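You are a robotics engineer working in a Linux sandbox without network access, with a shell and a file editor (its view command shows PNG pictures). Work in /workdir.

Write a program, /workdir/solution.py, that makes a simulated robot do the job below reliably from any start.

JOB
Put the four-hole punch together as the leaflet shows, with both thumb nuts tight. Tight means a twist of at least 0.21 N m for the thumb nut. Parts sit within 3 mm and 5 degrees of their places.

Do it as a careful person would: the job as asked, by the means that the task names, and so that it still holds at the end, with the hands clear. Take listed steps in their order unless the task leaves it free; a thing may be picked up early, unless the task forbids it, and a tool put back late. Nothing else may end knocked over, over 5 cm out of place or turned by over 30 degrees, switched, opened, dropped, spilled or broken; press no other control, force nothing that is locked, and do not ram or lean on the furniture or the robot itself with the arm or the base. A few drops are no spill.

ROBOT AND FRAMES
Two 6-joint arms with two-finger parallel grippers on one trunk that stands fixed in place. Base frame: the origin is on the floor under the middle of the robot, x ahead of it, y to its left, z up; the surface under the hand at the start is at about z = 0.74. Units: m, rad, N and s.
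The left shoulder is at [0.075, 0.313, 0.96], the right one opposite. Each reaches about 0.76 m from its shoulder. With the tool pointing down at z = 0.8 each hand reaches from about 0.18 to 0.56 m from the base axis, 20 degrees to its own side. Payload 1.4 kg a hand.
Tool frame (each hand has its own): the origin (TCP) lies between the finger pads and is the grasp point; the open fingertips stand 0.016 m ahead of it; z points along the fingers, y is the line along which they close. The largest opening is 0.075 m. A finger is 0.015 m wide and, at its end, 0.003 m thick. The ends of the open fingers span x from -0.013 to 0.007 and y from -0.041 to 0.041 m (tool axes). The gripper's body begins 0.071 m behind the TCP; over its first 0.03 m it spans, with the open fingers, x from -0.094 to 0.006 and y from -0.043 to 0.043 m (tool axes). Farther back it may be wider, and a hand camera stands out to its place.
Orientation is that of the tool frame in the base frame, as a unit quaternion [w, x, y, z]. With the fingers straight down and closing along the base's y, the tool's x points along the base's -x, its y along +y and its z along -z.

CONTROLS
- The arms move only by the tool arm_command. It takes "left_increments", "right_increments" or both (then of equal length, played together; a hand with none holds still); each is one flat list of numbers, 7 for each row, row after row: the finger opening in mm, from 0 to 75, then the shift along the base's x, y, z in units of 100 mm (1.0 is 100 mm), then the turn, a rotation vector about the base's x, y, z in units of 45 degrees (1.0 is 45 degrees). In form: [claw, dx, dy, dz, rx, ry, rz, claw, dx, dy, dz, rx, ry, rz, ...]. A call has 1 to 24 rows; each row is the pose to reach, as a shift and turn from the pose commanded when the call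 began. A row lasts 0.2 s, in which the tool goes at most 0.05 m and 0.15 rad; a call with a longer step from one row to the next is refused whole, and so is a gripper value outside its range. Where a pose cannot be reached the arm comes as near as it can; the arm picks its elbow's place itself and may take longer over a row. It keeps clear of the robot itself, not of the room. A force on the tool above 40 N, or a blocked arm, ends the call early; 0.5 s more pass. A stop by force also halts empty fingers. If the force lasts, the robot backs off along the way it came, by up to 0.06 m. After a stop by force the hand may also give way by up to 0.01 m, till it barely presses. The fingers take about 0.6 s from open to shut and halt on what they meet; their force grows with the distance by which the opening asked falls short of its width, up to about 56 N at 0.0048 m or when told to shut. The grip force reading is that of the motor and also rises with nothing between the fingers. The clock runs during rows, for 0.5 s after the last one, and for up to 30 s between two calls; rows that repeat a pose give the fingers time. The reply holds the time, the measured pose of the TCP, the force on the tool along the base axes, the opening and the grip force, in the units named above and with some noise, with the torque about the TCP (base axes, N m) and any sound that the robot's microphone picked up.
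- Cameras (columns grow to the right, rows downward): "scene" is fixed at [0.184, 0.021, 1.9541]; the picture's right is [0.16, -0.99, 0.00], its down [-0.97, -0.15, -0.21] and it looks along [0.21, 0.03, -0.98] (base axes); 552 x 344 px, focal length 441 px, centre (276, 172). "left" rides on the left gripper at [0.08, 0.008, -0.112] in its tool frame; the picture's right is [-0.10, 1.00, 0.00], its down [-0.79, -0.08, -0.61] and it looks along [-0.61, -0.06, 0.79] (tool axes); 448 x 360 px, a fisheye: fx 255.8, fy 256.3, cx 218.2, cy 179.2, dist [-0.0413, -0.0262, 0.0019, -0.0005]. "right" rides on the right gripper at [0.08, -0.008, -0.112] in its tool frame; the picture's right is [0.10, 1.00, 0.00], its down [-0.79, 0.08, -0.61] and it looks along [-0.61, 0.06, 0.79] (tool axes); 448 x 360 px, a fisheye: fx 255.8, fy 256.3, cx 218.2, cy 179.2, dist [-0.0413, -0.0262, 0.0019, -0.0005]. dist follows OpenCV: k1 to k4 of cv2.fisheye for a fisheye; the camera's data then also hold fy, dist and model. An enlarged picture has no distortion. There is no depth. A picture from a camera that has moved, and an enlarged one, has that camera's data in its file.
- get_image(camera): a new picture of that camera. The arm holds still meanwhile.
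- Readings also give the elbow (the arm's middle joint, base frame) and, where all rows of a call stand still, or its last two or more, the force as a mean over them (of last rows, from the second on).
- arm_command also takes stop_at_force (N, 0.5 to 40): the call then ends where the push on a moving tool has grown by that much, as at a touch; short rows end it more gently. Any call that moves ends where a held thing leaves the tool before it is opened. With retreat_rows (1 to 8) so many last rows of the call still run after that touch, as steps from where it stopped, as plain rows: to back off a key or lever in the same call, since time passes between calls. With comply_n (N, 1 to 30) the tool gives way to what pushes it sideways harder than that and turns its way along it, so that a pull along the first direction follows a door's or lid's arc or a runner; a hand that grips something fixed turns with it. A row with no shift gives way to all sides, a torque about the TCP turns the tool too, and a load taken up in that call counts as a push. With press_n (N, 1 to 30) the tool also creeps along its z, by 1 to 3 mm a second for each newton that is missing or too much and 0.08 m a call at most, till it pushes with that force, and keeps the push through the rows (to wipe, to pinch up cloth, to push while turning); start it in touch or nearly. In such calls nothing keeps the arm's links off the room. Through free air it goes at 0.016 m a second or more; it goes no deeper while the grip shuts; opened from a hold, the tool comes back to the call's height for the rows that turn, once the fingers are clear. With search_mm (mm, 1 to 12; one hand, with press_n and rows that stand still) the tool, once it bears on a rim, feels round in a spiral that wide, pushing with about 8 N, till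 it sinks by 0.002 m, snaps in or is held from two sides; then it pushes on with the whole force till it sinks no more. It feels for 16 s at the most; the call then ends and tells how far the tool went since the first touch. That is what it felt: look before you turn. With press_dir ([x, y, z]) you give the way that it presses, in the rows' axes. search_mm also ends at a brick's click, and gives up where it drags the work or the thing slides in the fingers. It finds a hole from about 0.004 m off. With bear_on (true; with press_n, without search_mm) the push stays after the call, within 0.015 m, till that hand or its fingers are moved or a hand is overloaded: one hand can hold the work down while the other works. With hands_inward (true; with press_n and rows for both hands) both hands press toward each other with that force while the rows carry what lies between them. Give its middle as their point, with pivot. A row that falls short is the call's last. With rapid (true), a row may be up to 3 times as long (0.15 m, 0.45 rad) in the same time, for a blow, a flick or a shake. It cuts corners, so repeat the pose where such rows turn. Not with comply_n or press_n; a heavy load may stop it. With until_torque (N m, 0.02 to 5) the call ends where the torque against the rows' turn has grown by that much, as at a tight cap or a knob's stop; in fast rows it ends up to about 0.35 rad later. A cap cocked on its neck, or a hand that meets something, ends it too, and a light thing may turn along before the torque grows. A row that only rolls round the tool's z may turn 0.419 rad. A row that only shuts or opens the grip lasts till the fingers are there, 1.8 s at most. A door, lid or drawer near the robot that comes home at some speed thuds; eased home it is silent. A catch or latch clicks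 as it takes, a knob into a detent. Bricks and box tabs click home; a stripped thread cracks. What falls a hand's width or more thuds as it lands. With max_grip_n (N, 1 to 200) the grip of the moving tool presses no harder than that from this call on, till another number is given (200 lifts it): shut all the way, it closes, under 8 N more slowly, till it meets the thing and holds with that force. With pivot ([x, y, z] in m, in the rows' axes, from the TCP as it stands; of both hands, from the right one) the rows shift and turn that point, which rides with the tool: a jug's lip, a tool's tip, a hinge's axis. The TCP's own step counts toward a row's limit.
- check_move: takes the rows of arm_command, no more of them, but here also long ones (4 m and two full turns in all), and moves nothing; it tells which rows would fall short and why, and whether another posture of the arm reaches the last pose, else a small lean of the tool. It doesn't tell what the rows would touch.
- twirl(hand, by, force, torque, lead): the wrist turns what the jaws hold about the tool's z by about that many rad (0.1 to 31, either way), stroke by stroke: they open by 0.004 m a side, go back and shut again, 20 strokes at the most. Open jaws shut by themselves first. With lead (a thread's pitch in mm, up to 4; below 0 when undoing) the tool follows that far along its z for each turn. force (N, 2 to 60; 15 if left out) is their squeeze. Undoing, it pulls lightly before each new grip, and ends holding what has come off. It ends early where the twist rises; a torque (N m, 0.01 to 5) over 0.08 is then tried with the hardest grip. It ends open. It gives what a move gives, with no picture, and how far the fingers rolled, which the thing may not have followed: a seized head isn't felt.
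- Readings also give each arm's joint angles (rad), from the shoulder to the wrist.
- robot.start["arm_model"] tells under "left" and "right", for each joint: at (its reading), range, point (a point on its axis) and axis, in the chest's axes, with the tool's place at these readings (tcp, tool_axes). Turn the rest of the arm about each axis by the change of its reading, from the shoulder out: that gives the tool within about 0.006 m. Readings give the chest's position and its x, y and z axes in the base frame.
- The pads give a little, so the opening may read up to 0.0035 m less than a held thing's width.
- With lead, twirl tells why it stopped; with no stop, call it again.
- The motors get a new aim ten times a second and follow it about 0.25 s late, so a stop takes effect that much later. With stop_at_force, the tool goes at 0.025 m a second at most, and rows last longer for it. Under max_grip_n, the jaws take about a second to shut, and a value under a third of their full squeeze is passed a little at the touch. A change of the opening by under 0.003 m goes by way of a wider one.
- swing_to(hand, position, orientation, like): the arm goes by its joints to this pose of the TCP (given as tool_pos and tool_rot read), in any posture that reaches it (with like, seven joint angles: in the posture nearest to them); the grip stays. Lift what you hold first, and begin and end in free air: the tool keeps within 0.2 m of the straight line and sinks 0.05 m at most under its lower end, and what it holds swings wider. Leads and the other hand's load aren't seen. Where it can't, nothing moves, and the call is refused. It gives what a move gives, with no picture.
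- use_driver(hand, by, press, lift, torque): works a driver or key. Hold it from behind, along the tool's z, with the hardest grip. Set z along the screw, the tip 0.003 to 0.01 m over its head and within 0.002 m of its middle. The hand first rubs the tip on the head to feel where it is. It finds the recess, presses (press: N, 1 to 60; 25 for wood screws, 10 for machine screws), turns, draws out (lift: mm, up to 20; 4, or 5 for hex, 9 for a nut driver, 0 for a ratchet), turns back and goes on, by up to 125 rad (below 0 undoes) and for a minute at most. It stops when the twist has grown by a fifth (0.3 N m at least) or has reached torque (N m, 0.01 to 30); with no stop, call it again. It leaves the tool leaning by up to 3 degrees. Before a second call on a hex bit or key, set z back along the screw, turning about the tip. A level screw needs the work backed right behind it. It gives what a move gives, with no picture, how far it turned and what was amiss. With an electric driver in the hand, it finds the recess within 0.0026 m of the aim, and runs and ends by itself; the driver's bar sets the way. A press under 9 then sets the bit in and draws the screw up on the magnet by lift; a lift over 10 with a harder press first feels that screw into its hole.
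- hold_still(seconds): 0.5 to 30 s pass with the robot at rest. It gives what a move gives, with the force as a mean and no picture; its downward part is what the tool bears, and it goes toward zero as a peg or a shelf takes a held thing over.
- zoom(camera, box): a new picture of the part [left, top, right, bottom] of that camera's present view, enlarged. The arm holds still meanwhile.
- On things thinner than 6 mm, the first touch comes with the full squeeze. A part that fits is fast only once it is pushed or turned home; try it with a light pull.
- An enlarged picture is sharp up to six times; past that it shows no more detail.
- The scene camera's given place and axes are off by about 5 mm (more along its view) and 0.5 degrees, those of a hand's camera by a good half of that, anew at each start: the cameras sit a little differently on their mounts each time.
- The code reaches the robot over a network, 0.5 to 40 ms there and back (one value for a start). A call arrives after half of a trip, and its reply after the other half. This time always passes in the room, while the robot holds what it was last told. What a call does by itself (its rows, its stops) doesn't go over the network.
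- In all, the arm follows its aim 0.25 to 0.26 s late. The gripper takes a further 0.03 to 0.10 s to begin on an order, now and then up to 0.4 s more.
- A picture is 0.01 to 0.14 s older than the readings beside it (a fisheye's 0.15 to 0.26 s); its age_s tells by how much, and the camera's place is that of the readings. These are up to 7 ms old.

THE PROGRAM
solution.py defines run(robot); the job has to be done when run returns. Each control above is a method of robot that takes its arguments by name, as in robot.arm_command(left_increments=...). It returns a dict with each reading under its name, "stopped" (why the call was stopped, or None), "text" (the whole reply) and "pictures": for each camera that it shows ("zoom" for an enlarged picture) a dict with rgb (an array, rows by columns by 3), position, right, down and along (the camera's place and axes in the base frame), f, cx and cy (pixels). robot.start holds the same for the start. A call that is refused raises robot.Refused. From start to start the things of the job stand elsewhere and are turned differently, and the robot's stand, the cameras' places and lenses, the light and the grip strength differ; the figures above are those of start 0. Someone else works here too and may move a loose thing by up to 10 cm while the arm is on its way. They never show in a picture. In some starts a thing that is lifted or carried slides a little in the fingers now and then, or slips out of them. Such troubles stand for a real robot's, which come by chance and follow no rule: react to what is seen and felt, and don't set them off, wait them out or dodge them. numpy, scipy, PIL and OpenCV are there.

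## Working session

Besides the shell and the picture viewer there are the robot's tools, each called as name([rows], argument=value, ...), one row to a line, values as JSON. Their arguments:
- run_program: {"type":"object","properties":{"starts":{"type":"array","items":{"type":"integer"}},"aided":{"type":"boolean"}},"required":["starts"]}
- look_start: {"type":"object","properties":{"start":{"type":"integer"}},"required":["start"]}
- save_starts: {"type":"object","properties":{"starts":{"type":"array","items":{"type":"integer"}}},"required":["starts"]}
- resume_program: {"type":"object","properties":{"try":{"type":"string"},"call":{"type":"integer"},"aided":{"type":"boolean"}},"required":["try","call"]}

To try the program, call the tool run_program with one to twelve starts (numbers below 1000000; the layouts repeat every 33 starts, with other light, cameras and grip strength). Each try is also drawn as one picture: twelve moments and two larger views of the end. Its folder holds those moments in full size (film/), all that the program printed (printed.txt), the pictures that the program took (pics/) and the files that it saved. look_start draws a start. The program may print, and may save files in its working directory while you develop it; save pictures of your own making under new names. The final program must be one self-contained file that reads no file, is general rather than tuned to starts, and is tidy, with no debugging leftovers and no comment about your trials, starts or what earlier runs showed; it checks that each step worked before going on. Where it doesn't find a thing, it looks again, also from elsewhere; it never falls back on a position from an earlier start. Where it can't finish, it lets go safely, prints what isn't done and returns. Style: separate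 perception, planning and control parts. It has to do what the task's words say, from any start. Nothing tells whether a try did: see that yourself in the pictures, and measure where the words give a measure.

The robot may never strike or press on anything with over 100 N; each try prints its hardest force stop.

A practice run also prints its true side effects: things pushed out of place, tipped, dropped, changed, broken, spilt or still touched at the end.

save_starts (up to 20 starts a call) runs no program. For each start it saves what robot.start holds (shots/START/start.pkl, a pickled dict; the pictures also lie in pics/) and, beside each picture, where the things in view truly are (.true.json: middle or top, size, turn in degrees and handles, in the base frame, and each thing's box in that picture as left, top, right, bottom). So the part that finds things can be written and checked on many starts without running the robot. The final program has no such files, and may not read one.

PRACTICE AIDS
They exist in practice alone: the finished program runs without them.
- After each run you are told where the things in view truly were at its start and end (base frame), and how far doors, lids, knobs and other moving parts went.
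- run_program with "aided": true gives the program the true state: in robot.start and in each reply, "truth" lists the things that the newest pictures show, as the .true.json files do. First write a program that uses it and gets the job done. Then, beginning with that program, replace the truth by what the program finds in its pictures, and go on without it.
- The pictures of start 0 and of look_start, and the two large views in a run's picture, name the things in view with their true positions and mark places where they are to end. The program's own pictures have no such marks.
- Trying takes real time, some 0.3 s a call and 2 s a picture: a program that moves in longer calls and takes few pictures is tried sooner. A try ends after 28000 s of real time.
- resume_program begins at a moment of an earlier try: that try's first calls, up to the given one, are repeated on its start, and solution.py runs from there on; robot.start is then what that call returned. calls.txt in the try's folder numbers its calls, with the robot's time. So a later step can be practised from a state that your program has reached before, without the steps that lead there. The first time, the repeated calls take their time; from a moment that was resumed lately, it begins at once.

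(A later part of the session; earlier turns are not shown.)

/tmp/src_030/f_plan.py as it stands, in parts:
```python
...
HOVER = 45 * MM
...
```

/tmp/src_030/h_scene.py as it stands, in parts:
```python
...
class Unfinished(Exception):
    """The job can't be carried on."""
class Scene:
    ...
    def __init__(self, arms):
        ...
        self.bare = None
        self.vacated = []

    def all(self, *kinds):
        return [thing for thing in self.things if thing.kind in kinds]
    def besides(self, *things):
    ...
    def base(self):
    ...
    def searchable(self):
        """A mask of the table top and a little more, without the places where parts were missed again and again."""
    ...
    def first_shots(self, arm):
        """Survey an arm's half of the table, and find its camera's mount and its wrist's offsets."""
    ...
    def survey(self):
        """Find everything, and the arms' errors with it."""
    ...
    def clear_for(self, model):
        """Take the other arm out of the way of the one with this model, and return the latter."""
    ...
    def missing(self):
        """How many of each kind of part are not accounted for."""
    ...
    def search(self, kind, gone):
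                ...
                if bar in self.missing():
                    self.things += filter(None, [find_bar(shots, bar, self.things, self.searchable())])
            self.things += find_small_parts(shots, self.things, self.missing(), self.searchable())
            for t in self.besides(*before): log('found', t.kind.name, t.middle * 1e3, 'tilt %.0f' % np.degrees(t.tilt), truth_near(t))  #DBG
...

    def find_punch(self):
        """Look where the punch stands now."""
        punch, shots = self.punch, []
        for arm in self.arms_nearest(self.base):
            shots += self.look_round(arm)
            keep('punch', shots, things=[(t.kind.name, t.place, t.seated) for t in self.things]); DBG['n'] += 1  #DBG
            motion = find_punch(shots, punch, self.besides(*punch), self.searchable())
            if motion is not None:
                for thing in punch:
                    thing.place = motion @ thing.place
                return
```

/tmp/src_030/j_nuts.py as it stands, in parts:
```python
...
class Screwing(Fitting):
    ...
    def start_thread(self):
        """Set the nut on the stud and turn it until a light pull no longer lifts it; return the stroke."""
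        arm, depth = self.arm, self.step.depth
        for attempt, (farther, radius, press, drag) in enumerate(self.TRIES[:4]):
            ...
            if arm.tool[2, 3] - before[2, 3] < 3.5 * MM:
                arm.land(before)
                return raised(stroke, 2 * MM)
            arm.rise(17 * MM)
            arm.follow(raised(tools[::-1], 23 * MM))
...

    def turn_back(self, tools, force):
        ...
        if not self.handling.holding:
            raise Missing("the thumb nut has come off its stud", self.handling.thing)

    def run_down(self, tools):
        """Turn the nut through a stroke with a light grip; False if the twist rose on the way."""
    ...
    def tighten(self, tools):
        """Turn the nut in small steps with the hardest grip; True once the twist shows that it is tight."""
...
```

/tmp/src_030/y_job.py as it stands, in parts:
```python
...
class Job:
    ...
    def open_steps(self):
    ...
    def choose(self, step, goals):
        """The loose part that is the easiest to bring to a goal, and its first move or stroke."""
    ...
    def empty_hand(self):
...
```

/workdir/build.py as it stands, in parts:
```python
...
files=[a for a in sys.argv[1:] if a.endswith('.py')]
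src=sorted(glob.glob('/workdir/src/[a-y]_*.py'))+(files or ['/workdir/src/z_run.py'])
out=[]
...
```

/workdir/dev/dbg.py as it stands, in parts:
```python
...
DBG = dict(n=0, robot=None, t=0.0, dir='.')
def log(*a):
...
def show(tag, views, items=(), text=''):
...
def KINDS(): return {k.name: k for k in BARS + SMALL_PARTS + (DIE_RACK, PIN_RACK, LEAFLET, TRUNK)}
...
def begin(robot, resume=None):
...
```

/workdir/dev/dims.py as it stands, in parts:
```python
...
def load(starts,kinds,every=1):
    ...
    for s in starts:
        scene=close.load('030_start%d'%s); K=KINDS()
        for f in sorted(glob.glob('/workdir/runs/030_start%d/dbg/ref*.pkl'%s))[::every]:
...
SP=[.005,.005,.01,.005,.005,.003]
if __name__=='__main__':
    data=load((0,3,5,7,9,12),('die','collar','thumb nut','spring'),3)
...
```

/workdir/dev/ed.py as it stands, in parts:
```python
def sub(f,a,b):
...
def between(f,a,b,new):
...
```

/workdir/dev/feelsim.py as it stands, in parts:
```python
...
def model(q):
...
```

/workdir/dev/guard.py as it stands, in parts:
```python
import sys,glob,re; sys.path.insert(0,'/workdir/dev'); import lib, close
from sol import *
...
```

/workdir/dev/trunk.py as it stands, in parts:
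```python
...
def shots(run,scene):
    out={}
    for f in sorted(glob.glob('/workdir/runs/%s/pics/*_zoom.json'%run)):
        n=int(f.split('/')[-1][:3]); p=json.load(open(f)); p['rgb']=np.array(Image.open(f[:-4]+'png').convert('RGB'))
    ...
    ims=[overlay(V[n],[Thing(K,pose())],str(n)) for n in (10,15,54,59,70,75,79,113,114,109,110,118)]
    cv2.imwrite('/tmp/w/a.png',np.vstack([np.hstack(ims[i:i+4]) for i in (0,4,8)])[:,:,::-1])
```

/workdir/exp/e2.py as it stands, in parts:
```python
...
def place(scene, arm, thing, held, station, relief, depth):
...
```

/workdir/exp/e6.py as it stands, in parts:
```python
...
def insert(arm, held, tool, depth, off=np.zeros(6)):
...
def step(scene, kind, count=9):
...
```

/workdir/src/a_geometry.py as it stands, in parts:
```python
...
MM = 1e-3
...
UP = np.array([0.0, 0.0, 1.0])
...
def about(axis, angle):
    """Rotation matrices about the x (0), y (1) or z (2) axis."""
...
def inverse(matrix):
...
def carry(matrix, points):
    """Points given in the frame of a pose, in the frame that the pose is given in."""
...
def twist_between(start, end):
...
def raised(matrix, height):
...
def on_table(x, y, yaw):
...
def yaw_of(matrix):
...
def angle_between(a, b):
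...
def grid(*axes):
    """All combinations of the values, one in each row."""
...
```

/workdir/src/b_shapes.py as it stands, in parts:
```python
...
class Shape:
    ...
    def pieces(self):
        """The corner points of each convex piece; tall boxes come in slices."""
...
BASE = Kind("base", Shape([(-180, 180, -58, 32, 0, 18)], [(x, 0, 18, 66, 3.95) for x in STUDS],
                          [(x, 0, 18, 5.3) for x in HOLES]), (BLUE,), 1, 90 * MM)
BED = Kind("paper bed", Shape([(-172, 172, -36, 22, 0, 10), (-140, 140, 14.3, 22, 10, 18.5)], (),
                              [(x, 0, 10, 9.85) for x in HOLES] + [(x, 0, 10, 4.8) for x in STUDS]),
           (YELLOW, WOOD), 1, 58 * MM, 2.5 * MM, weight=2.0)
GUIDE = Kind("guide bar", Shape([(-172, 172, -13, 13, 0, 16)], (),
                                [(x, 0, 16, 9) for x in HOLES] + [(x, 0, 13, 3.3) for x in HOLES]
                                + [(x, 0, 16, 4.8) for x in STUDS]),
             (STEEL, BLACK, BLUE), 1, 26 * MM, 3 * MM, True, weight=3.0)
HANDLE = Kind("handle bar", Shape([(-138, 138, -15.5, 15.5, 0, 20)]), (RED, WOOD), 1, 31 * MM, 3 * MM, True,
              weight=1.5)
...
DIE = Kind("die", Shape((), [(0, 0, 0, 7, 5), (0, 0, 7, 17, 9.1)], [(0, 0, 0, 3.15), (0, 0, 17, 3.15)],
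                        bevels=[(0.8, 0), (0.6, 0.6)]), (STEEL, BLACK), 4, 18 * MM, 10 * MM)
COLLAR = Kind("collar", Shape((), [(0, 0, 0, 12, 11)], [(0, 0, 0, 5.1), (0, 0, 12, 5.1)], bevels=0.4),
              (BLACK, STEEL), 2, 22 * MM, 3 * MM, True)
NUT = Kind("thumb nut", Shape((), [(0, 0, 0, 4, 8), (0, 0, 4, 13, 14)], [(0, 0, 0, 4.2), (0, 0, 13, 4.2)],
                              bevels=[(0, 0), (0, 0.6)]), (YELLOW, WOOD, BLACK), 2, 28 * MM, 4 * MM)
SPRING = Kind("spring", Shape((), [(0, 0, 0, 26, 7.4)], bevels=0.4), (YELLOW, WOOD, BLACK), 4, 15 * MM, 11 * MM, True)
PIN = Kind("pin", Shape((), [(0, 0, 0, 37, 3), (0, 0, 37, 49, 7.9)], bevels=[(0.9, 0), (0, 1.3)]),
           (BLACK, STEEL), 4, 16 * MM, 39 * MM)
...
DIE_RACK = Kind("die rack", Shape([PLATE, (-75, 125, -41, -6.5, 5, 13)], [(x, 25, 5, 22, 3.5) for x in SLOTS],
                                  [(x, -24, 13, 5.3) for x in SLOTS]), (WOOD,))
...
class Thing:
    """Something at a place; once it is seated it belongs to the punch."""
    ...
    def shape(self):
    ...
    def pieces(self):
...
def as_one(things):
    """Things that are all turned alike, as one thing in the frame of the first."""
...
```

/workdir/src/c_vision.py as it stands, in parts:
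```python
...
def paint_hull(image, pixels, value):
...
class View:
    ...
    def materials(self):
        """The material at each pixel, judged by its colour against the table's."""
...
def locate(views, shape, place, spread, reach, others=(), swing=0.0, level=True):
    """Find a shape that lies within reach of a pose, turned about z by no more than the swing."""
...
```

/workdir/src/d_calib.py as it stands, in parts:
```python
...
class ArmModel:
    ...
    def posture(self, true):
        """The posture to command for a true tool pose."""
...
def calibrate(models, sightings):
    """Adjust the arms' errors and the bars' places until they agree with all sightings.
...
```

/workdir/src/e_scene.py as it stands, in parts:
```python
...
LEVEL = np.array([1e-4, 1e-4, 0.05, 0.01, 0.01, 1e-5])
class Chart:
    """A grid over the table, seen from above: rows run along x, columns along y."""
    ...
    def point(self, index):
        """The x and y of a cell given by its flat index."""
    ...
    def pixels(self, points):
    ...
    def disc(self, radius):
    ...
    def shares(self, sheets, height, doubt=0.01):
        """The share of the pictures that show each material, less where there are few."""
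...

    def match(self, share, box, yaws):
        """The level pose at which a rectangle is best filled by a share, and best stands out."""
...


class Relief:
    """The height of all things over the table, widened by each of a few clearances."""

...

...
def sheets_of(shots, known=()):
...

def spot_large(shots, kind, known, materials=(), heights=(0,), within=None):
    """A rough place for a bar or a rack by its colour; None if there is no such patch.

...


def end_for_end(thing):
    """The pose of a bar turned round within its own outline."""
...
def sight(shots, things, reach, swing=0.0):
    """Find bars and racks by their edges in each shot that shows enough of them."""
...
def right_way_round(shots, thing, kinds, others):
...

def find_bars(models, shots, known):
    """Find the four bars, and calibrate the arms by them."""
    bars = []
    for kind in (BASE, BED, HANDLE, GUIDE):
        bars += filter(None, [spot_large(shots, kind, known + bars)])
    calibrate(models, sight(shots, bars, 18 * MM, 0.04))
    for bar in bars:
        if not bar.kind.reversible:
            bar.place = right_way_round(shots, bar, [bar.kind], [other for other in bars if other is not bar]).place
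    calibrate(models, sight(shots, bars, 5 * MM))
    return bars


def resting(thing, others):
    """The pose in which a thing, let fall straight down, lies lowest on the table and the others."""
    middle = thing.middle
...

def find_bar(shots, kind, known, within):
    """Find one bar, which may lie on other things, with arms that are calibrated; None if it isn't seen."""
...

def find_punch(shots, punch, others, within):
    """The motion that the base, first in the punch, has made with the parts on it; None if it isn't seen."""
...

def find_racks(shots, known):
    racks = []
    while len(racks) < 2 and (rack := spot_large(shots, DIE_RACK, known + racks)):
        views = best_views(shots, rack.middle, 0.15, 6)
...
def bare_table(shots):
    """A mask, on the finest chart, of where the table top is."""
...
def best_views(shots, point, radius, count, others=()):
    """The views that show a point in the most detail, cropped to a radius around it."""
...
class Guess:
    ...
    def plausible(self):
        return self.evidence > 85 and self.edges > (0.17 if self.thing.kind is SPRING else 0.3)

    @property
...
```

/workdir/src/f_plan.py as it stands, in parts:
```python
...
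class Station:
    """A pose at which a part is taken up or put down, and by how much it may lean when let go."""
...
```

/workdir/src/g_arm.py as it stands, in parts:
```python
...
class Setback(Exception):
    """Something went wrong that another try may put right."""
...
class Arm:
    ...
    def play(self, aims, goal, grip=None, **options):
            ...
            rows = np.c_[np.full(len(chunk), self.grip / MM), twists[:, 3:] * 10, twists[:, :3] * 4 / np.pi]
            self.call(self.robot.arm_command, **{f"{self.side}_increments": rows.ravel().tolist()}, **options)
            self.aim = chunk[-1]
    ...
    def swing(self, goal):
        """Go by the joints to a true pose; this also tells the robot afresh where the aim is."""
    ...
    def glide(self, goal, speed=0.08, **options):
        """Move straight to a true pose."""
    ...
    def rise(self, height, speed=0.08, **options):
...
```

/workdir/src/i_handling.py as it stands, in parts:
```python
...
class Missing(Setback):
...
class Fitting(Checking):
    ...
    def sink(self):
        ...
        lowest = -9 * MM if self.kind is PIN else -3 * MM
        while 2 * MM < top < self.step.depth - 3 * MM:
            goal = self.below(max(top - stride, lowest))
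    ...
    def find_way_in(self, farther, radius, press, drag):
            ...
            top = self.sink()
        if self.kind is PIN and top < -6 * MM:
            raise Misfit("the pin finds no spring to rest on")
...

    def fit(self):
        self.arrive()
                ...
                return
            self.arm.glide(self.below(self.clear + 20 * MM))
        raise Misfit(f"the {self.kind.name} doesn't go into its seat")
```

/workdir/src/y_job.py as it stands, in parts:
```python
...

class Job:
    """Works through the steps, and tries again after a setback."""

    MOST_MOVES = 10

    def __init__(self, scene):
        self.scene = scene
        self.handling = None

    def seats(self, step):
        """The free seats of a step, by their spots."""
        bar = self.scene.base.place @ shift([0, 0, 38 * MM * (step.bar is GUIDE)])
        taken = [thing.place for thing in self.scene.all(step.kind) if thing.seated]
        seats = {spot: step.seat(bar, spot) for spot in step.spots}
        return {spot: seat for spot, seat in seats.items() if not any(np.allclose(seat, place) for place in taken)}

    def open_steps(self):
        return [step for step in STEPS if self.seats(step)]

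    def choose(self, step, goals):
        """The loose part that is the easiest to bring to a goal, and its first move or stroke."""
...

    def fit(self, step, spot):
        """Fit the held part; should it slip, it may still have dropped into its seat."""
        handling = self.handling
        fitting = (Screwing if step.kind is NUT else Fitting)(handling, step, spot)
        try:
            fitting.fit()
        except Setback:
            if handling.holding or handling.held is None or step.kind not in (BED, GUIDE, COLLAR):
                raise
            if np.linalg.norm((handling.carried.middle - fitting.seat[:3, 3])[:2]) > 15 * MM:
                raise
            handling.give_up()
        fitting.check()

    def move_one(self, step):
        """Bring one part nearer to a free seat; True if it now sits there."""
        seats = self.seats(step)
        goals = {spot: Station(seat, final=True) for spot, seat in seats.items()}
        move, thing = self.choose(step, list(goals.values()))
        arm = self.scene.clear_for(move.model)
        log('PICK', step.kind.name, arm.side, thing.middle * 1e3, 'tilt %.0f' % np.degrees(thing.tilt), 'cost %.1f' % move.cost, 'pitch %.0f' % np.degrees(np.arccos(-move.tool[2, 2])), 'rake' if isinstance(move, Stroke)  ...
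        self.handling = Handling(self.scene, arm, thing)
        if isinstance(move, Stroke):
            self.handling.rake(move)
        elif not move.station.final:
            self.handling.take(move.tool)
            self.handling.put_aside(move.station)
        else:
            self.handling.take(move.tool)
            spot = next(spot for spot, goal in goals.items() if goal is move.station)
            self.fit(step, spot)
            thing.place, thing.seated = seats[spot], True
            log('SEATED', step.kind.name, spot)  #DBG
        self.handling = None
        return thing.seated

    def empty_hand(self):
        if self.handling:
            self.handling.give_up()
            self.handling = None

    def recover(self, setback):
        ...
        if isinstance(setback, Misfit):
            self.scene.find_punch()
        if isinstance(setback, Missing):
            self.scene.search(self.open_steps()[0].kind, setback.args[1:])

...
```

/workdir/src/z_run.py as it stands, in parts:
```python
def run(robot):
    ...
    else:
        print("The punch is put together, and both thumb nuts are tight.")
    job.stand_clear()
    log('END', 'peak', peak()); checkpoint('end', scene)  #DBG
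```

```bash
cd /workdir; for s in 5 0 12; do awk '/PICK/{p=($5=="pin")} p&&/gap|sound|SEATED|SETBACK| done /' runs/030_start$s/log.txt | cut -c17-120 | head -34; echo; done
```

```text
  gap [13.7 13.7] [  0.9 -16.8   2.3 -18.8  12.9  13.7] [1.3, 1.6, 6.3]
  sound [-0.3 -0.3] ray [ 22.3 -38.3 -89.6] slide [-0.2  0.4]
  gap [27.2 27.2] [ -2.1 -18.1   0.5  -1.7   0.3  27.2] [0.2, -0.2, 0.2]
  gap [10.5 10.5] [  2.8 -10.6   0.7  -3.5   1.4  10.5] [2.2, -0.2, 6.7]
  gap [10.8 10.8] [ 13.8 -24.9  -2.4  -1.    5.8  10.8] [-1.3, -1.8, 4.7]
  gap [13.2 13.2] [ -0.8 -17.8  -2.3 -18.6  12.1  13.2] [0.2, 0.5, 5.2]
  sound [-0.8 -0.8] ray [ 22.8 -38.6 -89.4] slide [-0.1  0.2]
  gap [27.7 27.7] [  3.1 -19.6   0.3   0.    0.3  27.7] [-0.6, -0.4, -0.3]
  gap [-0.5 -0.5] [ -2.2 -18.2  -2.4  -0.1  -0.5  -0.5] [-0.7, -0.4, 0.0]
 done 0.38 [ 4.9  8.2 -0.  -1.7 -4.5 -0.1] [-0.1 -0.1] truth [445. -71. 792.] tilt 6 yaw 82.0 err [-1.5 
SEATED pin 120
  gap [13.3 13.3] [  0.5 -18.5  -1.5  15.8  17.3  13.4] [-5.1, -5.0, 3.0]
  sound [-0.7 -0.7] ray [ 38.7  24.9 -88.8] slide [-0.2 -0.1]
  gap [31.6 31.6] [  5.7 -34.1  -0.5   4.1   3.7  31.7] [-0.6, -0.9, 1.0]
  gap [10.6 10.6] [  5.9 -19.4  -0.7   1.2   2.5  10.6] [-4.3, -3.4, 1.9]
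  gap [11.1 11.1] [ -9.4 -23.1  -4.9   6.3   1.4  11.2] [-2.1, -2.8, 4.4]
  gap [13.6 13.6] [ -0.5 -18.9   2.1  15.3  17.3  13.8] [-0.1, 0.4, 5.5]
  sound [-0.4 -0.4] ray [ 38.7  24.6 -88.8] slide [-0.3 -0.2]
  gap [27.1 27.1] [  2.6 -16.6  -4.5   3.2   2.8  27.1] [0.3, -0.5, 0.0]
  gap [10.9 10.9] [  2.2 -25.1  -4.1   4.2   3.   11. ] [-0.5, -0.2, 5.3]
  gap [0.6 0.6] [ -3.1 -15.   -5.2   3.3   3.2   0.6] [1.2, 0.4, 3.0]
 done 0.69 [ 2.7 11.5 -0.  -0.2  0.9 -0. ] [-0.1 -0.1] truth [452.   8. 806.] tilt 0 yaw 6.0 err [ 2.7  
SEATED pin 40
  gap [13. 13.] [  1.5 -13.6  -1.4 -14.4  -9.6  13. ] [-2.5, -1.2, 2.5]
  sound [-1. -1.] ray [ 37.   56.9 -73.5] slide [-0.2 -0.2]
  gap [27.9 27.9] [ 1.4  6.5  0.3 -1.5  0.2 27.9] [-0.9, 0.4, -0.1]
  gap [1.8 1.8] [-3.2 -4.8 -1.8  0.5 -1.   1.8] [0.9, -0.2, 0.5]
 done 0.79 [-3.4 19.4 -0.  -1.1 -0.3 -0.1] [-0.1 -0.1] truth [460.  87. 806.] tilt 1 yaw 20.0 err [ 4.1 
SEATED pin -40
  gap [14. 14.] [ -1.6 -22.3  -5.5 -12.3 -11.1  14. ] [0.3, 0.6, 1.5]
  sound [0. 0.] ray [ 41.3  61.8 -66.9] slide [-0.5 -0.8]
  gap [24.5 24.5] [-0.  13.4 -3.7 -2.6 -0.2 24.5] [-2.3, -1.1, 0.0]
  gap [3. 3.] [-2.  -6.4 -3.6  1.  -0.4  3. ] [0.0, 0.3, 0.3]
  gap [-0.1 -0.1] [  0.4 -10.2  -1.9   2.3  -0.6  -0.1] [0.8, -0.2, 5.4]

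  gap [11.9 11.9] [ 5.4  5.6  0.4  4.2 20.1 11.9] [0.7, -1.0, 3.1]
  sound [-2.1 -2.1] ray [ 47.3  11.1 -87.4] slide [0.2 0. ]
  gap [27.7 27.7] [-0.3  1.2  2.  -0.8  0.6 27.7] [-1.2, -2.0, -0.5]
  gap [10.9 10.9] [-0.3  1.1  2.  -1.9  0.3 10.9] [0.5, -0.2, 5.1]
  gap [0.2 0.2] [-3.2  4.  -2.7  0.1  1.6  0.2] [1.8, 0.8, 1.0]
 done 0.85 [14.1 14.8  0.  -0.8  0.7 -0.1] [-0.1 -0.1] truth [476. -70. 806.] tilt 0 yaw 133.0 err [ 2.7
SEATED pin 120
  gap [14.2 14.2] [ -5.4 -18.8   0.7  16.3  16.   14.3] [0.5, -0.5, 1.6]
  sound [0.2 0.2] ray [ 63.2  52.1 -57.4] slide [-0.8 -0.7]
  gap [28.7 28.7] [-0.8  6.  -3.3 -2.   0.4 28.7] [0.0, 0.3, 2.4]
  gap [10.6 10.6] [ -2.8 -24.6  -1.6   4.1  -0.5  10.6] [-0.4, -0.4, 2.5]
  gap [2.9 2.9] [-0.6 -9.5 -0.2 -1.3 -1.7  2.9] [-0.9, 0.2, 0.5]
  gap [-2.1 -2.1] [  3.3 -16.7   5.5  -0.4  -1.9  -2.1] [0.6, 1.8, 1.4]
 done 0.35 [ 5.4 12.2 -0.   5.2  3.   0.1] [0. 0.] truth [477.  10. 792.] tilt 6 yaw 106.0 err [ 9.1  1.
SEATED pin 40
  gap [13.1 13.1] [  0.9 -26.5   2.8   8.8 -19.9  13.1] [0.2, 0.8, 1.1]
  sound [-0.9 -0.9] ray [ 80.8 -23.9 -53.8] slide [-0.4  0.1]
  gap [27.8 27.8] [ 0.6  7.4 -3.7 -1.9 -0.4 27.7] [0.6, 0.5, 0.5]
  gap [3.1 3.1] [ 2.9 -1.4  2.1 -0.5  0.8  3.1] [1.1, 1.5, 1.2]
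  gap [-0. -0.] [ -3.4 -16.7  -6.7   0.6   1.7  -0. ] [-2.1, 0.9, 4.1]
 done 0.69 [ 1.7 -0.6  0.   1.9 -0.9  0.1] [0.1 0.1] truth [478. 171. 806.] tilt 0 yaw -97.0 err [ 7.1 -
SEATED pin -120
SETBACK the fingers missed the pin
SETBACK no pin is within reach
SETBACK no pin is within reach
SETBACK no pin is within reach
SETBACK the pin has gone from its place
SETBACK the pin lies differently

  gap [13.8 13.8] [ -8.4 -18.4   4.2  24.3  -7.4  13.8] [0.9, -0.2, 3.5]
  sound [-0.2 -0.2] ray [-10.5  25.  -96.3] slide [ 0.1 -0.2]
  gap [36.3 36.3] [-17.3 -16.5   4.4   4.4  -3.6  36.3] [-5.3, -2.8, 3.3]
  gap [15.8 15.8] [-12.3 -15.5   5.8  24.4  -8.6  15.7] [0.0, 1.0, 5.2]
  sound [1.8 1.8] ray [-10.6  24.8 -96.3] slide [ 0.2 -0.6]
  gap [36.8 36.8] [-18.7 -13.7   4.5   6.3  -3.7  36.8] [-1.1, -1.1, 1.9]
  gap [15.9 15.9] [-15.8 -16.9   8.6  24.4  -8.4  15.9] [0.0, 0.0, 2.9]
  sound [1.9 1.9] ray [-10.3  24.9 -96.3] slide [ 0.3 -0.6]
  gap [29.7 29.7] [-14.5 -15.2   4.4   1.9  -3.2  29.7] [0.0, 0.3, 0.3]
  gap [10.7 10.7] [-11.4 -12.8   4.5   1.2  -2.9  10.7] [1.5, 0.6, 5.0]
  gap [0.6 0.6] [-2.6 -8.1 -0.9  1.3 -1.2  0.6] [1.6, -0.7, 0.1]
 done 0.62 [ 14.2 -15.9   0.    0.2   2.4   0.1] [0.1 0.1] truth [ 465. -121.  806.] tilt 0 yaw -34.0 er
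SEATED pin 120
  gap [18.6 18.6] [-13.9  -5.3   5.7  13.5 -19.6  18.6] [0.7, 1.4, 5.4]
  sound [4.6 4.6] ray [-18.6   8.4 -97.9] slide [ 0.8 -0.4]
  gap [36.7 36.7] [-38.  -14.9  11.8   2.1 -12.5  36.7] [0.4, 0.4, 3.3]
  gap [17.1 17.1] [-12.  -13.8   6.1  14.9 -18.7  17.1] [-0.8, 0.7, 4.8]
  sound [3.1 3.1] ray [-18.9   8.7 -97.8] slide [ 0.6 -0.3]
  gap [37. 37.] [-22.4 -15.6   5.5   3.9  -5.5  37. ] [-0.2, 1.5, 4.8]
  gap [15.2 15.2] [ -9.7  -7.5   5.8  14.2 -20.3  15.2] [2.0, 3.1, 4.6]
  sound [1.2 1.2] ray [-19.4   8.7 -97.7] slide [ 0.4 -0.2]
  gap [36.6 36.6] [-40.7 -11.1   3.3  -1.1 -13.9  36.6] [0.8, 0.5, 2.0]
  gap [19.2 19.2] [-15.1 -11.3   5.8  14.5 -20.2  19.2] [0.3, 0.7, 5.3]
  sound [5.2 5.2] ray [-18.9   7.8 -97.9] slide [ 0.9 -0.4]
  gap [34.9 34.9] [-34.4 -11.1   7.5  -2.  -11.6  34.9] [0.6, -0.7, 0.1]
  gap [17.8 17.8] [-14.3  -8.8   7.3  14.5 -19.6  17.8] [-0.5, -0.3, 3.3]
  sound [3.8 3.8] ray [-19.4   7.4 -97.8] slide [ 0.7 -0.3]
  gap [37.4 37.4] [-17.1 -14.2   5.3   4.5  -5.3  37.4] [0.2, 0.2, 3.7]
SETBACK the pin doesn't go into its seat
  gap [11.4 11.4] [ -6.2   5.7  -2.6 -17.5 -12.1  11.4] [-0.4, 1.2, 3.5]
  gap [11.2 11.2] [ -6.2   5.7  -2.6 -17.2 -12.2  11.2] [1.7, -0.1, 5.0]
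  sound [-2.8 -2.8] ray [ 27.   37.3 -88.8] slide [0.3 0.3]
  gap [28.1 28.1] [-0.1  1.4 -0.7 -0.4  1.1 28.1] [0.4, 0.5, -0.1]
  gap [6.6 6.6] [-7.2  0.4 -2.6 -0.3 -0.7  6.6] [0.0, -0.6, 2.1]
```

```bash
cd /workdir/dev; python3 - <<'E'
from ed import *
sub('i_handling.py','while 2 * MM < top < self.step.depth - 3 * MM:','while lowest + 5 * MM < top < self.step.depth - 3 * MM:')
sub('i_handling.py','if self.kind is PIN and top < -6 * MM:','if self.kind is PIN and top < -5.5 * MM:')
# nuts
sub('j_nuts.py','''                arm.land(before)
                return raised(stroke, 2 * MM)
''','''                arm.land(before)
                return raised(stroke, before[2, 3] - stroke[-1, 2, 3] - 6 * MM)
''')
sub('j_nuts.py','''        """Set the nut on the stud and turn it until a light pull no longer lifts it; return the stroke."""
''','''        """Set the nut on the stud and turn it until a light pull no longer lifts it.

        Returns the stroke at a height at which the fingers can hold the nut all the way down.
        """
''')
sub('j_nuts.py','''            raise Missing("the thumb nut has come off its stud", self.handling.thing)
''','''            raise Setback("the fingers missed the thumb nut on its stud")
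''')
between('j_nuts.py','    def fit(self):',None,'''    def screw_down(self, tools):
        """Turn the nut stroke by stroke until it is tight; after a setback, grip it a little lower."""
        setbacks, strokes = 0, int(2 * np.pi * self.MOST_TURNS / (0.24 * len(tools)))
        for stroke in range(strokes + 3):
            try:
                if (stroke >= strokes or not self.run_down(tools)) and self.tighten(tools):
                    log('  nut turns %.1f' % (stroke * 0.24 * len(tools) / 6.28))  #DBG
                    return True
            except Setback as setback:  #DBG
                log('  nut setback', setback.args[0])  #DBG
                setbacks, tools = setbacks + 1, raised(tools, -2 * MM * (setbacks < 2))  #DBG
            except Setback:
                setbacks, tools = setbacks + 1, raised(tools, -2 * MM * (setbacks < 2))
        return False

    def fit(self):
        self.arrive()
        tools = self.start_thread()
        self.thing.place, self.handling.held = self.seat, None
        tight = self.screw_down(tools)
        self.arm.release(self.WIDE)
        self.arm.rise(HOVER)
        if not tight:
            raise Unfinished("a thumb nut doesn't come tight")

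    def check(self, views):
        """A nut that has come tight is not taken off again; if it isn't seen to be down, that is reported."""
        try:
            super().check(views)
        except Setback as doubt:
            log('DOUBT', doubt.args[0])  #DBG
            self.scene.remarks.append(doubt.args[0])
''')
sub('h_scene.py','''        self.vacated = []
''','''        self.vacated = []
        self.remarks = []
''')
sub('h_scene.py','''    def find_punch(self):
        """Look where the punch stands now."""
        punch, shots = self.punch, []
''','''    def move_punch(self, place):
        motion = on_table(*place[:2, 3], yaw_of(place)) @ inverse(self.base.place)
        for thing in self.punch:
            thing.place = motion @ thing.place

    def find_punch(self):
        """Look where the punch stands now."""
        punch, shots = self.punch, []
''')
sub('h_scene.py','''            motion = find_punch(shots, punch, self.besides(*punch), self.searchable())
            if motion is not None:
                for thing in punch:
                    thing.place = motion @ thing.place
                return
''','''            place = find_punch(shots, punch, self.besides(*punch), self.searchable())
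            if place is not None:
                self.move_punch(place)
                return
''')
between('e_scene.py','def find_punch(','def find_racks(','''def find_punch(shots, parts, others, within):
    """The pose of the base, first of the parts, with the rest of them on it; None if it isn't seen."""
    punch = as_one(parts)
    seen = spot_large(shots, BASE, others, [part.kind.materials[0] for part in parts[1:] if not part.kind.small],
                      within=within)
    views = best_views(shots, (seen or parts[0]).middle, 0.25, 6)
    places = [punch.place] + ([] if seen is None else [seen.place, end_for_end(seen)])
    fits = [locate(views, punch.shape, place, LEVEL, 15 * MM, others, 0.04) for place in places]
    fit = max(fits, key=lambda fit: fit.share)
    log('punch fits', ['%.2f' % f.share for f in fits], twist_between(punch.place, fit.place) * 1e3)  #DBG
    return fit.place if fit.share > 0.3 else None


''')
between('y_job.py','class Job:','    def open_steps(','''class Job:
    """Works through the steps, and tries again after a setback."""

    MOST_MOVES = 14
    # Where a part of one kind doesn't fit, those of another kind are looked at again.
    RESTS_ON = {BED: DIE, GUIDE: COLLAR, PIN: SPRING, HANDLE: PIN}

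    def __init__(self, scene):
        self.scene = scene
        self.handling = None

    def part_on(self, step, spot):
        seat = step.seat(self.scene.base.place, spot)
        return next((thing for thing in self.scene.punch[1:] if np.allclose(thing.place, seat, atol=MM)), None)

    def seats(self, step):
        """The free seats of a step, by their spots."""
        return {spot: step.seat(self.scene.base.place, spot) for spot in step.spots if not self.part_on(step, spot)}

''')
between('y_job.py','    def fit(self, step, spot):','    def empty_hand(','''    def fit(self, step, spot):
        """Fit the held part and look at it; should it slip, it may still have dropped into its seat."""
        handling = self.handling
        fitting = (Screwing if step.kind is NUT else Fitting)(handling, step, spot)
        try:
            fitting.fit()
        except Setback:
            if handling.holding or handling.held is None or step.kind is NUT:
                raise
            if np.linalg.norm((handling.carried.middle - fitting.seat[:3, 3])[:2]) > 15 * MM:
                raise
            handling.give_up()
        self.handling = None
        self.confirm(fitting, fitting.view_from_here())

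    def confirm(self, checking, views):
        """Count a part as seated if pictures show it so, and follow the punch if they show that it has shifted."""
        scene, thing = self.scene, checking.thing
        thing.seated = False
        checking.check(views)
        if np.linalg.norm((checking.punch.bounds - as_one(scene.punch).bounds)[:, :2], axis=1).max() > 12 * MM:
            log('PUNCH MOVED', twist_between(scene.base.place, checking.punch.place) * 1e3)  #DBG
            scene.move_punch(checking.punch.place)
        thing.place, thing.seated = checking.step.seat(scene.base.place, checking.spot), True

    def review(self, step):
        """Look again at the parts that those of a step are to rest on."""
        for earlier in STEPS:
            for spot in earlier.spots if earlier.kind is self.RESTS_ON.get(step.kind) else ():
                thing = self.part_on(earlier, spot)
                if thing and not (spot in step.spots and self.part_on(step, spot)):
                    checking = min((Checking(self.scene, arm, thing, earlier, spot) for arm in self.scene.arms),
                                   key=lambda checking: checking.next_lookout([])[0])
                    self.scene.clear_for(checking.arm.model)
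                    self.confirm(checking, [])

    def move_one(self, step):
        """Bring one part nearer to a free seat; True if it now sits there."""
        goals = {spot: Station(seat, final=True) for spot, seat in self.seats(step).items()}
        move, thing = self.choose(step, list(goals.values()))
        arm = self.scene.clear_for(move.model)
        log('PICK', step.kind.name, arm.side, thing.middle * 1e3, 'tilt %.0f' % np.degrees(thing.tilt), 'cost %.1f' % move.cost, 'pitch %.0f' % np.degrees(angle_between(move.tool[:3, 2], -UP)), 'elbow %.2f' % arm.model.posture(move.tool)[2], 'rake' if isinstance(move, Stroke) else 'final' if move.station.final else 'relay')  #DBG
        self.handling = Handling(self.scene, arm, thing)
        arm.model.failures.append(move.tool)
        if isinstance(move, Stroke):
            self.handling.rake(move)
            arm.model.failures.pop()
        else:
            self.handling.take(move.tool)
            arm.model.failures.pop()
            if move.station.final:
                self.fit(step, next(spot for spot, goal in goals.items() if goal is move.station))
                log('SEATED', step.kind.name)  #DBG
            else:
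                self.handling.put_aside(move.station)
        self.handling = None
        return thing.seated

''')
sub('y_job.py','''            self.scene.find_punch()
''','''            self.scene.find_punch()
            self.review(self.open_steps()[0])
''')
sub('i_handling.py','''            self.arm.glide(self.below(self.clear + 20 * MM))
        raise Misfit(f"the {self.kind.name} doesn't go into its seat")
''','''            self.arm.glide(self.below(self.clear + 20 * MM))
        self.arm.model.failures.append(self.tool())
        raise Misfit(f"the {self.kind.name} doesn't go into its seat")
''')
sub('z_run.py','''        print("The punch is put together, and both thumb nuts are tight.")
''','''        print("The punch is put together, and both thumb nuts are tight.")
    for remark in scene.remarks:
        print(f"In doubt: {remark}.")
''')
E
cat > /workdir/dev/replay.py <<'E'
import sys,glob,json,time; sys.path.insert(0,'/workdir/dev'); import lib, close
import sol; from sol import *
from PIL import Image
def pictures(run):
    for f in sorted(glob.glob('/workdir/runs/%s/pics/*_zoom.json'%run),key=lambda f:int(f.split('/')[-1].split('_')[0])):
        p=json.load(open(f)); p['rgb']=np.array(Image.open(f[:-4]+'png').convert('RGB')); yield p
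def replay_scene(run):
    D=pickle.load(open('/workdir/runs/%s/dbg/ck_survey.pkl'%run,'rb')); P=pictures(run)
    class Fake:
        Refused=Exception; start=D['start']; grip={'left':.075,'right':.075}
        def reply(s): r=dict(s.start); r.update(stopped=None,text='',left_gripper_width=s.grip['left'],right_gripper_width=s.grip['right']); return r
        def arm_command(s,**kw):
            for k in s.grip:
                if k+'_increments' in kw: s.grip[k]=kw[k+'_increments'][0]/1e3
            return s.reply()
        def swing_to(s,**k): return s.reply()
        def hold_still(s,**k): return s.reply()
        def zoom(s,**k): return dict(pictures=dict(zoom=next(P)))
    return begin(Fake())[1],D
if __name__=='__main__':
    for run in sys.argv[1:]:
        t=time.time(); log('=====',run); scene,D=replay_scene(run); scene.survey()
        old=[Thing(KINDS()[n],p) for n,p,_ in D['things']]
        out=[]
        for th in scene.things:
            d=min([np.linalg.norm(o.middle-th.middle) for o in old if o.kind is th.kind]+[9])
            if d>.006: out.append('%s %s t%.0f d%.0f'%(th.kind.name,(th.middle*1e3).round(),np.degrees(th.tilt),d*1e3))
        print(run,'missing',{k.name:v for k,v in scene.missing().items()},out,'%.0fs'%(time.time()-t),flush=True)
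E
cd /workdir; ls runs/030_start2/pics | wc -l; ls runs/030_start2/pics | tail -3; ls -d runs/0{19,2*}_start* | sed 's/runs.//' | tr '\n' ' '
```

```text
1442
997_zoom.png
998_zoom.json
998_zoom.png
019_start7 020_start7 021_start0 021_start16 021_start18 021_start2 022_start7 023_start7 024_start7 025_start7 026_start7 028_start7 029_start1 029_start11 029_start12 029_start14 029_start2 029_start3 029_start4 029_start5 029_start6 029_start7 029_start8 029_start9 
```

```bash
cd /workdir; cat > /tmp/g1.py <<'E'
import sys; sys.path.insert(0,'/workdir/dev'); from replay import *
PAL=np.array([(0,0,0),(200,190,170),(40,70,160),(240,220,40),(220,30,30),(150,90,40),(0,220,220),(60,60,60)],float)
ims=[]
for s in (2,7,18,5):
    scene,D=replay_scene('030_start%d'%s)
    for a in scene.arms: a.swing(a.rest)
    shots=[x for a in scene.arms for x in scene.first_shots(a)]
    scene.things+=find_bars([a.model for a in scene.arms],shots,scene.things)
    sh=Chart(3*MM).shares(sheets_of(shots,scene.things[:1]),11*MM,0.3)
    ims.append(np.uint8(sh@PAL)[::-1,::-1])
cv2.imwrite('/tmp/w/a.png',np.vstack([np.hstack(ims[:2]),np.hstack(ims[2:])])[:,:,::-1])
E
OMP_NUM_THREADS=1 python3 /tmp/g1.py; grep spot /tmp/w/log.txt | tail -16
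```

```text
    0    4  108 spot base 0.71 [454. -26.] -90
    0    5  108 spot paper bed 0.71 [574.  16.] -84
    0    6  108 spot handle bar 0.67 [ 424. -338.] 3
    0    6  108 spot guide bar 0.66 [ 442. -284.] 0
    0   16  108 spot base 0.74 [496.  34.] -84
    0   16  108 spot paper bed 0.72 [484. 292.] 0
    0   17  108 spot handle bar 0.62 [ 460. -248.] 6
    0   18  108 spot guide bar 0.69 [454.  28.] -84
    0   26  108 spot base 0.73 [472. -74.] -90
    0   27  108 spot paper bed 0.71 [448. 208.] 0
    0   28  108 spot handle bar 0.76 [ 304. -110.] -81
    0   29  108 spot guide bar 0.69 [430. -62.] -90
    0   36  108 spot base 0.65 [424.  52.] 84
    0   37  108 spot paper bed 0.74 [478. 298.] 0
    0   38  108 spot handle bar 0.63 [ 478. -236.] 3
    0   39  108 spot guide bar 0.63 [730.  52.] -90
```

View /tmp/w/a.png

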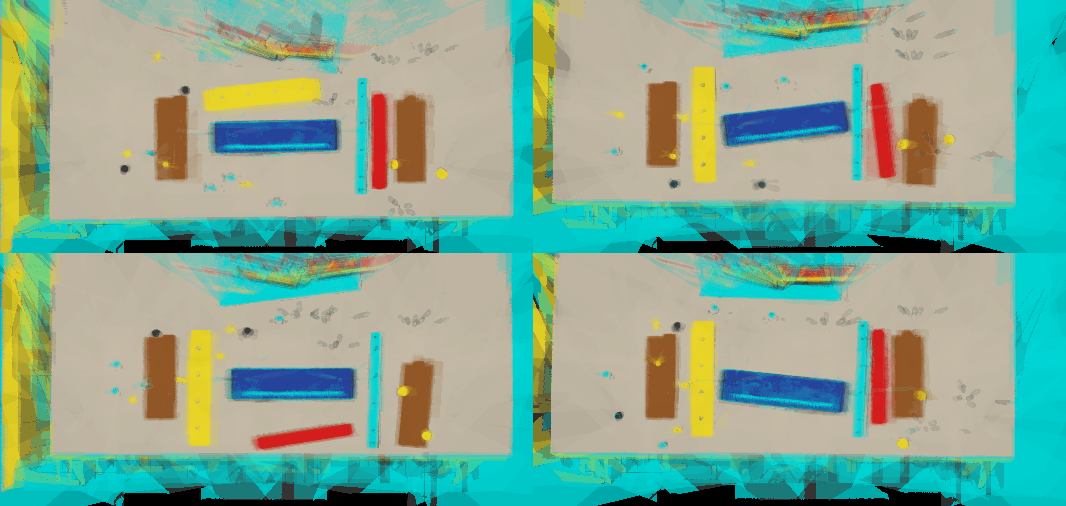

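```bash
cd /workdir/dev; python3 - <<'E'
from ed import *
between('e_scene.py','    def match(self, share, box, yaws):','class Relief:','''    def match(self, share, box, yaws, within=True):
        """The level pose, within a mask, at which a rectangle is best filled by a share and best stands out."""
        steps = np.arange(-0.21, 0.2101, self.cell)
        best = (-np.inf, None)
        near_robot = int((0.2 - self.CORNER[0]) / self.cell)
        for yaw in yaws:
            local = grid(steps, steps) @ about(2, yaw)[:2, :2]
            outside = (np.abs(local - box[:2].mean(1)) - np.diff(box[:2])[:, 0] / 2).max(1)
            inner, rim = outside < 0, (outside >= 0) & (outside < 14 * MM)
            kernel = np.float32(inner / inner.sum() - 0.7 * rim / rim.sum()).reshape(len(steps), -1)
            response = cv2.filter2D(share, -1, kernel, borderType=cv2.BORDER_REPLICATE) * within
            response[:near_robot] = 0
            if response.max() > best[0]:
                best = (response.max(), on_table(*self.point(response.argmax()), yaw))
        return best


''')
between('e_scene.py','def spot_large(','def end_for_end(','''def spot_large(shots, kind, known, materials=(), heights=(0,), table=None, count=1):
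    """Rough places for a bar or a rack by its colour, the likeliest first.

    It may show other materials too, lie at one of several heights, and have to lie on a mask of the table.
    """
    chart, box, sheets = Chart(6 * MM), kind.shape.boxes[0], sheets_of(shots, known)
    within = True if table is None else cv2.erode(cv2.resize(np.uint8(table), chart.shape[::-1]), chart.disc(13 * MM))
    shares = [chart.shares(sheets, height + 0.7 * box[2, 1], 0.3)[..., [kind.materials[0], *materials]].sum(2)
              for height in heights]
    alike = [thing for thing in known if thing.kind.materials[0] == kind.materials[0]]
    for _ in range(count):
        for share, thing in itertools.product(shares, alike):
            paint_hull(share, chart.pixels(thing.pieces[0]), 0)
        score, place = max((chart.match(share, box, np.radians(np.arange(-90, 90, 3)), within) for share in shares),
                           key=lambda match: match[0])
        log('spot', kind.name, '%.2f' % score, place[:2, 3] * 1e3, '%.0f' % np.degrees(yaw_of(place)))  #DBG
        if score < 0.3:
            return
        alike.append(Thing(kind, place))
        yield Thing(kind, place)


''')
between('e_scene.py','def find_bars(','def resting(','''def find_bars(models, shots, known):
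    """Find the four bars, and calibrate the arms by them; the grey one, which stands out the least, comes last."""
    bars = []
    for kind in (BASE, BED, HANDLE):
        bars += spot_large(shots, kind, known + bars)
    calibrate(models, sight(shots, bars, 18 * MM, 0.04))
    for bar in bars:
        if not bar.kind.reversible:
            bar.place = right_way_round(shots, bar, [bar.kind], [other for other in bars if other is not bar]).place
    bars += filter(None, [find_bar(shots, GUIDE, known + bars, bare_table(shots), heights=[0])])
    calibrate(models, sight(shots, bars, 5 * MM))
    return bars


''')
between('e_scene.py','def find_bar(','def find_punch(','''def find_bar(shots, kind, known, table, heights=np.arange(4) * 20 * MM, hints=()):
    """Find one bar, which may lie on other things or near one of some hinted poses; None if it isn't seen."""
    spread, fits = [0.1, 0.05, 0.05, 0.01, 0.01, 0.005], []
    for place in hints:
        views = best_views(shots, carry(place, kind.shape.middle), 0.22, 6)
        fits.append(locate(views, kind.shape, place, spread, 10 * MM, known, level=False))
    for bar in spot_large(shots, kind, known, heights=heights, table=table, count=4):
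        views = best_views(shots, bar.middle, 0.22, 6)
        flat = locate(views, bar.shape, bar.place, LEVEL, 12 * MM, known, 0.04)
        fits.append(replace(flat, share=flat.share + 0.05))
        for reach in (12 * MM, 5 * MM) if len(heights) > 1 else ():
            fits.append(locate(views, bar.shape, resting(bar, known), spread, reach, known, 3 * reach, reach > 5 * MM))
            bar.place = fits[-1].place
        if max(fit.share for fit in fits) > 0.65:
            break
    fit = max(fits, key=lambda fit: fit.share, default=None)
    if fit: log('bar fits', ['%.2f' % f.share for f in fits], fit.place[:3, 3] * 1e3); show('bar', best_views(shots, fit.place[:3, 3], 0.22, 3), [Thing(kind, fit.place)])  #DBG
    if fit is None or fit.share < 0.35:
        return None
    bar = Thing(kind, fit.place)
    return bar if kind.reversible else right_way_round(shots, bar, [kind], known)


''')
sub('e_scene.py','def find_punch(shots, parts, others, within):','def find_punch(shots, parts, others, table):')
sub('e_scene.py','''    seen = spot_large(shots, BASE, others, [part.kind.materials[0] for part in parts[1:] if not part.kind.small],
                      within=within)
''','''    materials = [part.kind.materials[0] for part in parts[1:] if not part.kind.small]
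    seen = next(spot_large(shots, BASE, others, materials, table=table), None)
''')
sub('e_scene.py','(rack := spot_large(shots, DIE_RACK, known + racks)):','(rack := next(spot_large(shots, DIE_RACK, known + racks), None)):')
sub('h_scene.py','find_punch(shots, punch, self.besides(*punch), self.searchable())','find_punch(shots, punch, self.besides(*punch), self.bare)')
sub('h_scene.py','''                    self.things += filter(None, [find_bar(shots, bar, self.things, self.searchable())])
''','''                    hints = [thing.place for thing in gone if thing.kind is bar]
                    self.things += filter(None, [find_bar(shots, bar, self.things, self.bare, hints=hints)])
''')
sub('e_scene.py','''        return self.evidence > 85 and self.edges > (0.17 if self.thing.kind is SPRING else 0.3)
''','''        return self.evidence > 85 and self.edges > (0.17 if self.thing.kind is SPRING else 0.3) and self.colour > 0.2
''')
E
cd /workdir; rm -f /tmp/w/log.txt; mkdir -p /tmp/w2; rm -f /tmp/w2/log.txt
(OMP_NUM_THREADS=1 python3 dev/replay.py 030_start{2,7,18,5,0,1} > /tmp/r1.txt 2>&1 &  WDIR=/tmp/w2 OMP_NUM_THREADS=1 python3 dev/replay.py 030_start{3,8,9,11,12,16} > /tmp/r2.txt 2>&1; wait); cat /tmp/r1.txt /tmp/r2.txt; grep -hE "spot guide|bar fits" /tmp/w/log.txt /tmp/w2/log.txt | cut -c17-
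```

```text
030_start2 missing {} ['guide bar [ 447. -288.  748.] t0 d255', 'die [484.  67. 748.] t0 d115'] 42s
030_start7 missing {} ['guide bar [ 489. -174.  748.] t0 d206'] 26s
030_start18 missing {} ['guide bar [ 445. -324.  748.] t0 d252'] 26s
030_start5 missing {} ['guide bar [ 479. -185.  748.] t0 d350'] 23s
030_start0 missing {} ['guide bar [710.  63. 748.] t0 d343'] 44s
030_start1 missing {} [] 28s
030_start3 missing {} ['guide bar [437.  15. 748.] t0 d246'] 25s
030_start8 missing {} ['guide bar [522. -49. 748.] t0 d229', 'pin [ 515. -160.  755.] t111 d124'] 45s
030_start9 missing {} ['pin [ 442. -127.  748.] t79 d60'] 44s
030_start11 missing {} ['pin [ 355. -187.  765.] t0 d198'] 24s
030_start12 missing {} [] 26s
030_start16 missing {} ['collar [ 453. -266.  750.] t85 d89'] 60s
spot guide bar 0.63 [ 448. -290.] 0
bar fits ['0.66'] [ 447.  -288.8  740. ]
spot guide bar 0.71 [ 490. -176.] 0
bar fits ['0.69'] [ 489.8 -176.5  740. ]
spot guide bar 0.66 [ 448. -326.] -3
bar fits ['0.89'] [ 445.  -324.6  740. ]
spot guide bar 0.60 [ 478. -188.] -3
bar fits ['0.70'] [ 477.8 -187.2  740. ]
spot guide bar 0.69 [ 472. -182.] -6
spot guide bar 0.61 [430.  46.] -90
spot guide bar 0.49 [460.  52.] -90
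spot guide bar 0.41 [712.  58.] 87
bar fits ['0.56', '0.52', '0.26', '0.58'] [709.1  59.2 740. ]
spot guide bar 0.68 [ 358. -350.] 0
bar fits ['0.66'] [ 360.7 -350.8  740. ]
spot guide bar 0.72 [ 418. -230.] -3
spot guide bar 0.54 [388.  22.] -90
spot guide bar 0.59 [418.  22.] -90
spot guide bar 0.78 [448.  22.] -90
bar fits ['0.63', '0.34', '0.17', '0.87'] [437.2  15.1 740. ]
spot guide bar 0.67 [574. -38.] -78
spot guide bar 0.63 [ 490. -272.] 0
spot guide bar 0.43 [520. -44.] -69
bar fits ['0.57', '0.42', '0.89'] [522.3 -48.6 740. ]
spot guide bar 0.63 [ 496. -278.] -3
bar fits ['0.68'] [ 493.  -276.7  740. ]
spot guide bar 0.72 [ 442. -392.] 0
bar fits ['0.76'] [ 439.3 -390.7  740. ]
spot guide bar 0.67 [ 460. -236.] -3
bar fits ['0.73'] [ 460.1 -237.8  740. ]
spot guide bar 0.74 [ 370. -500.] 0
bar fits ['0.86'] [ 370.8 -495.6  740. ]
```

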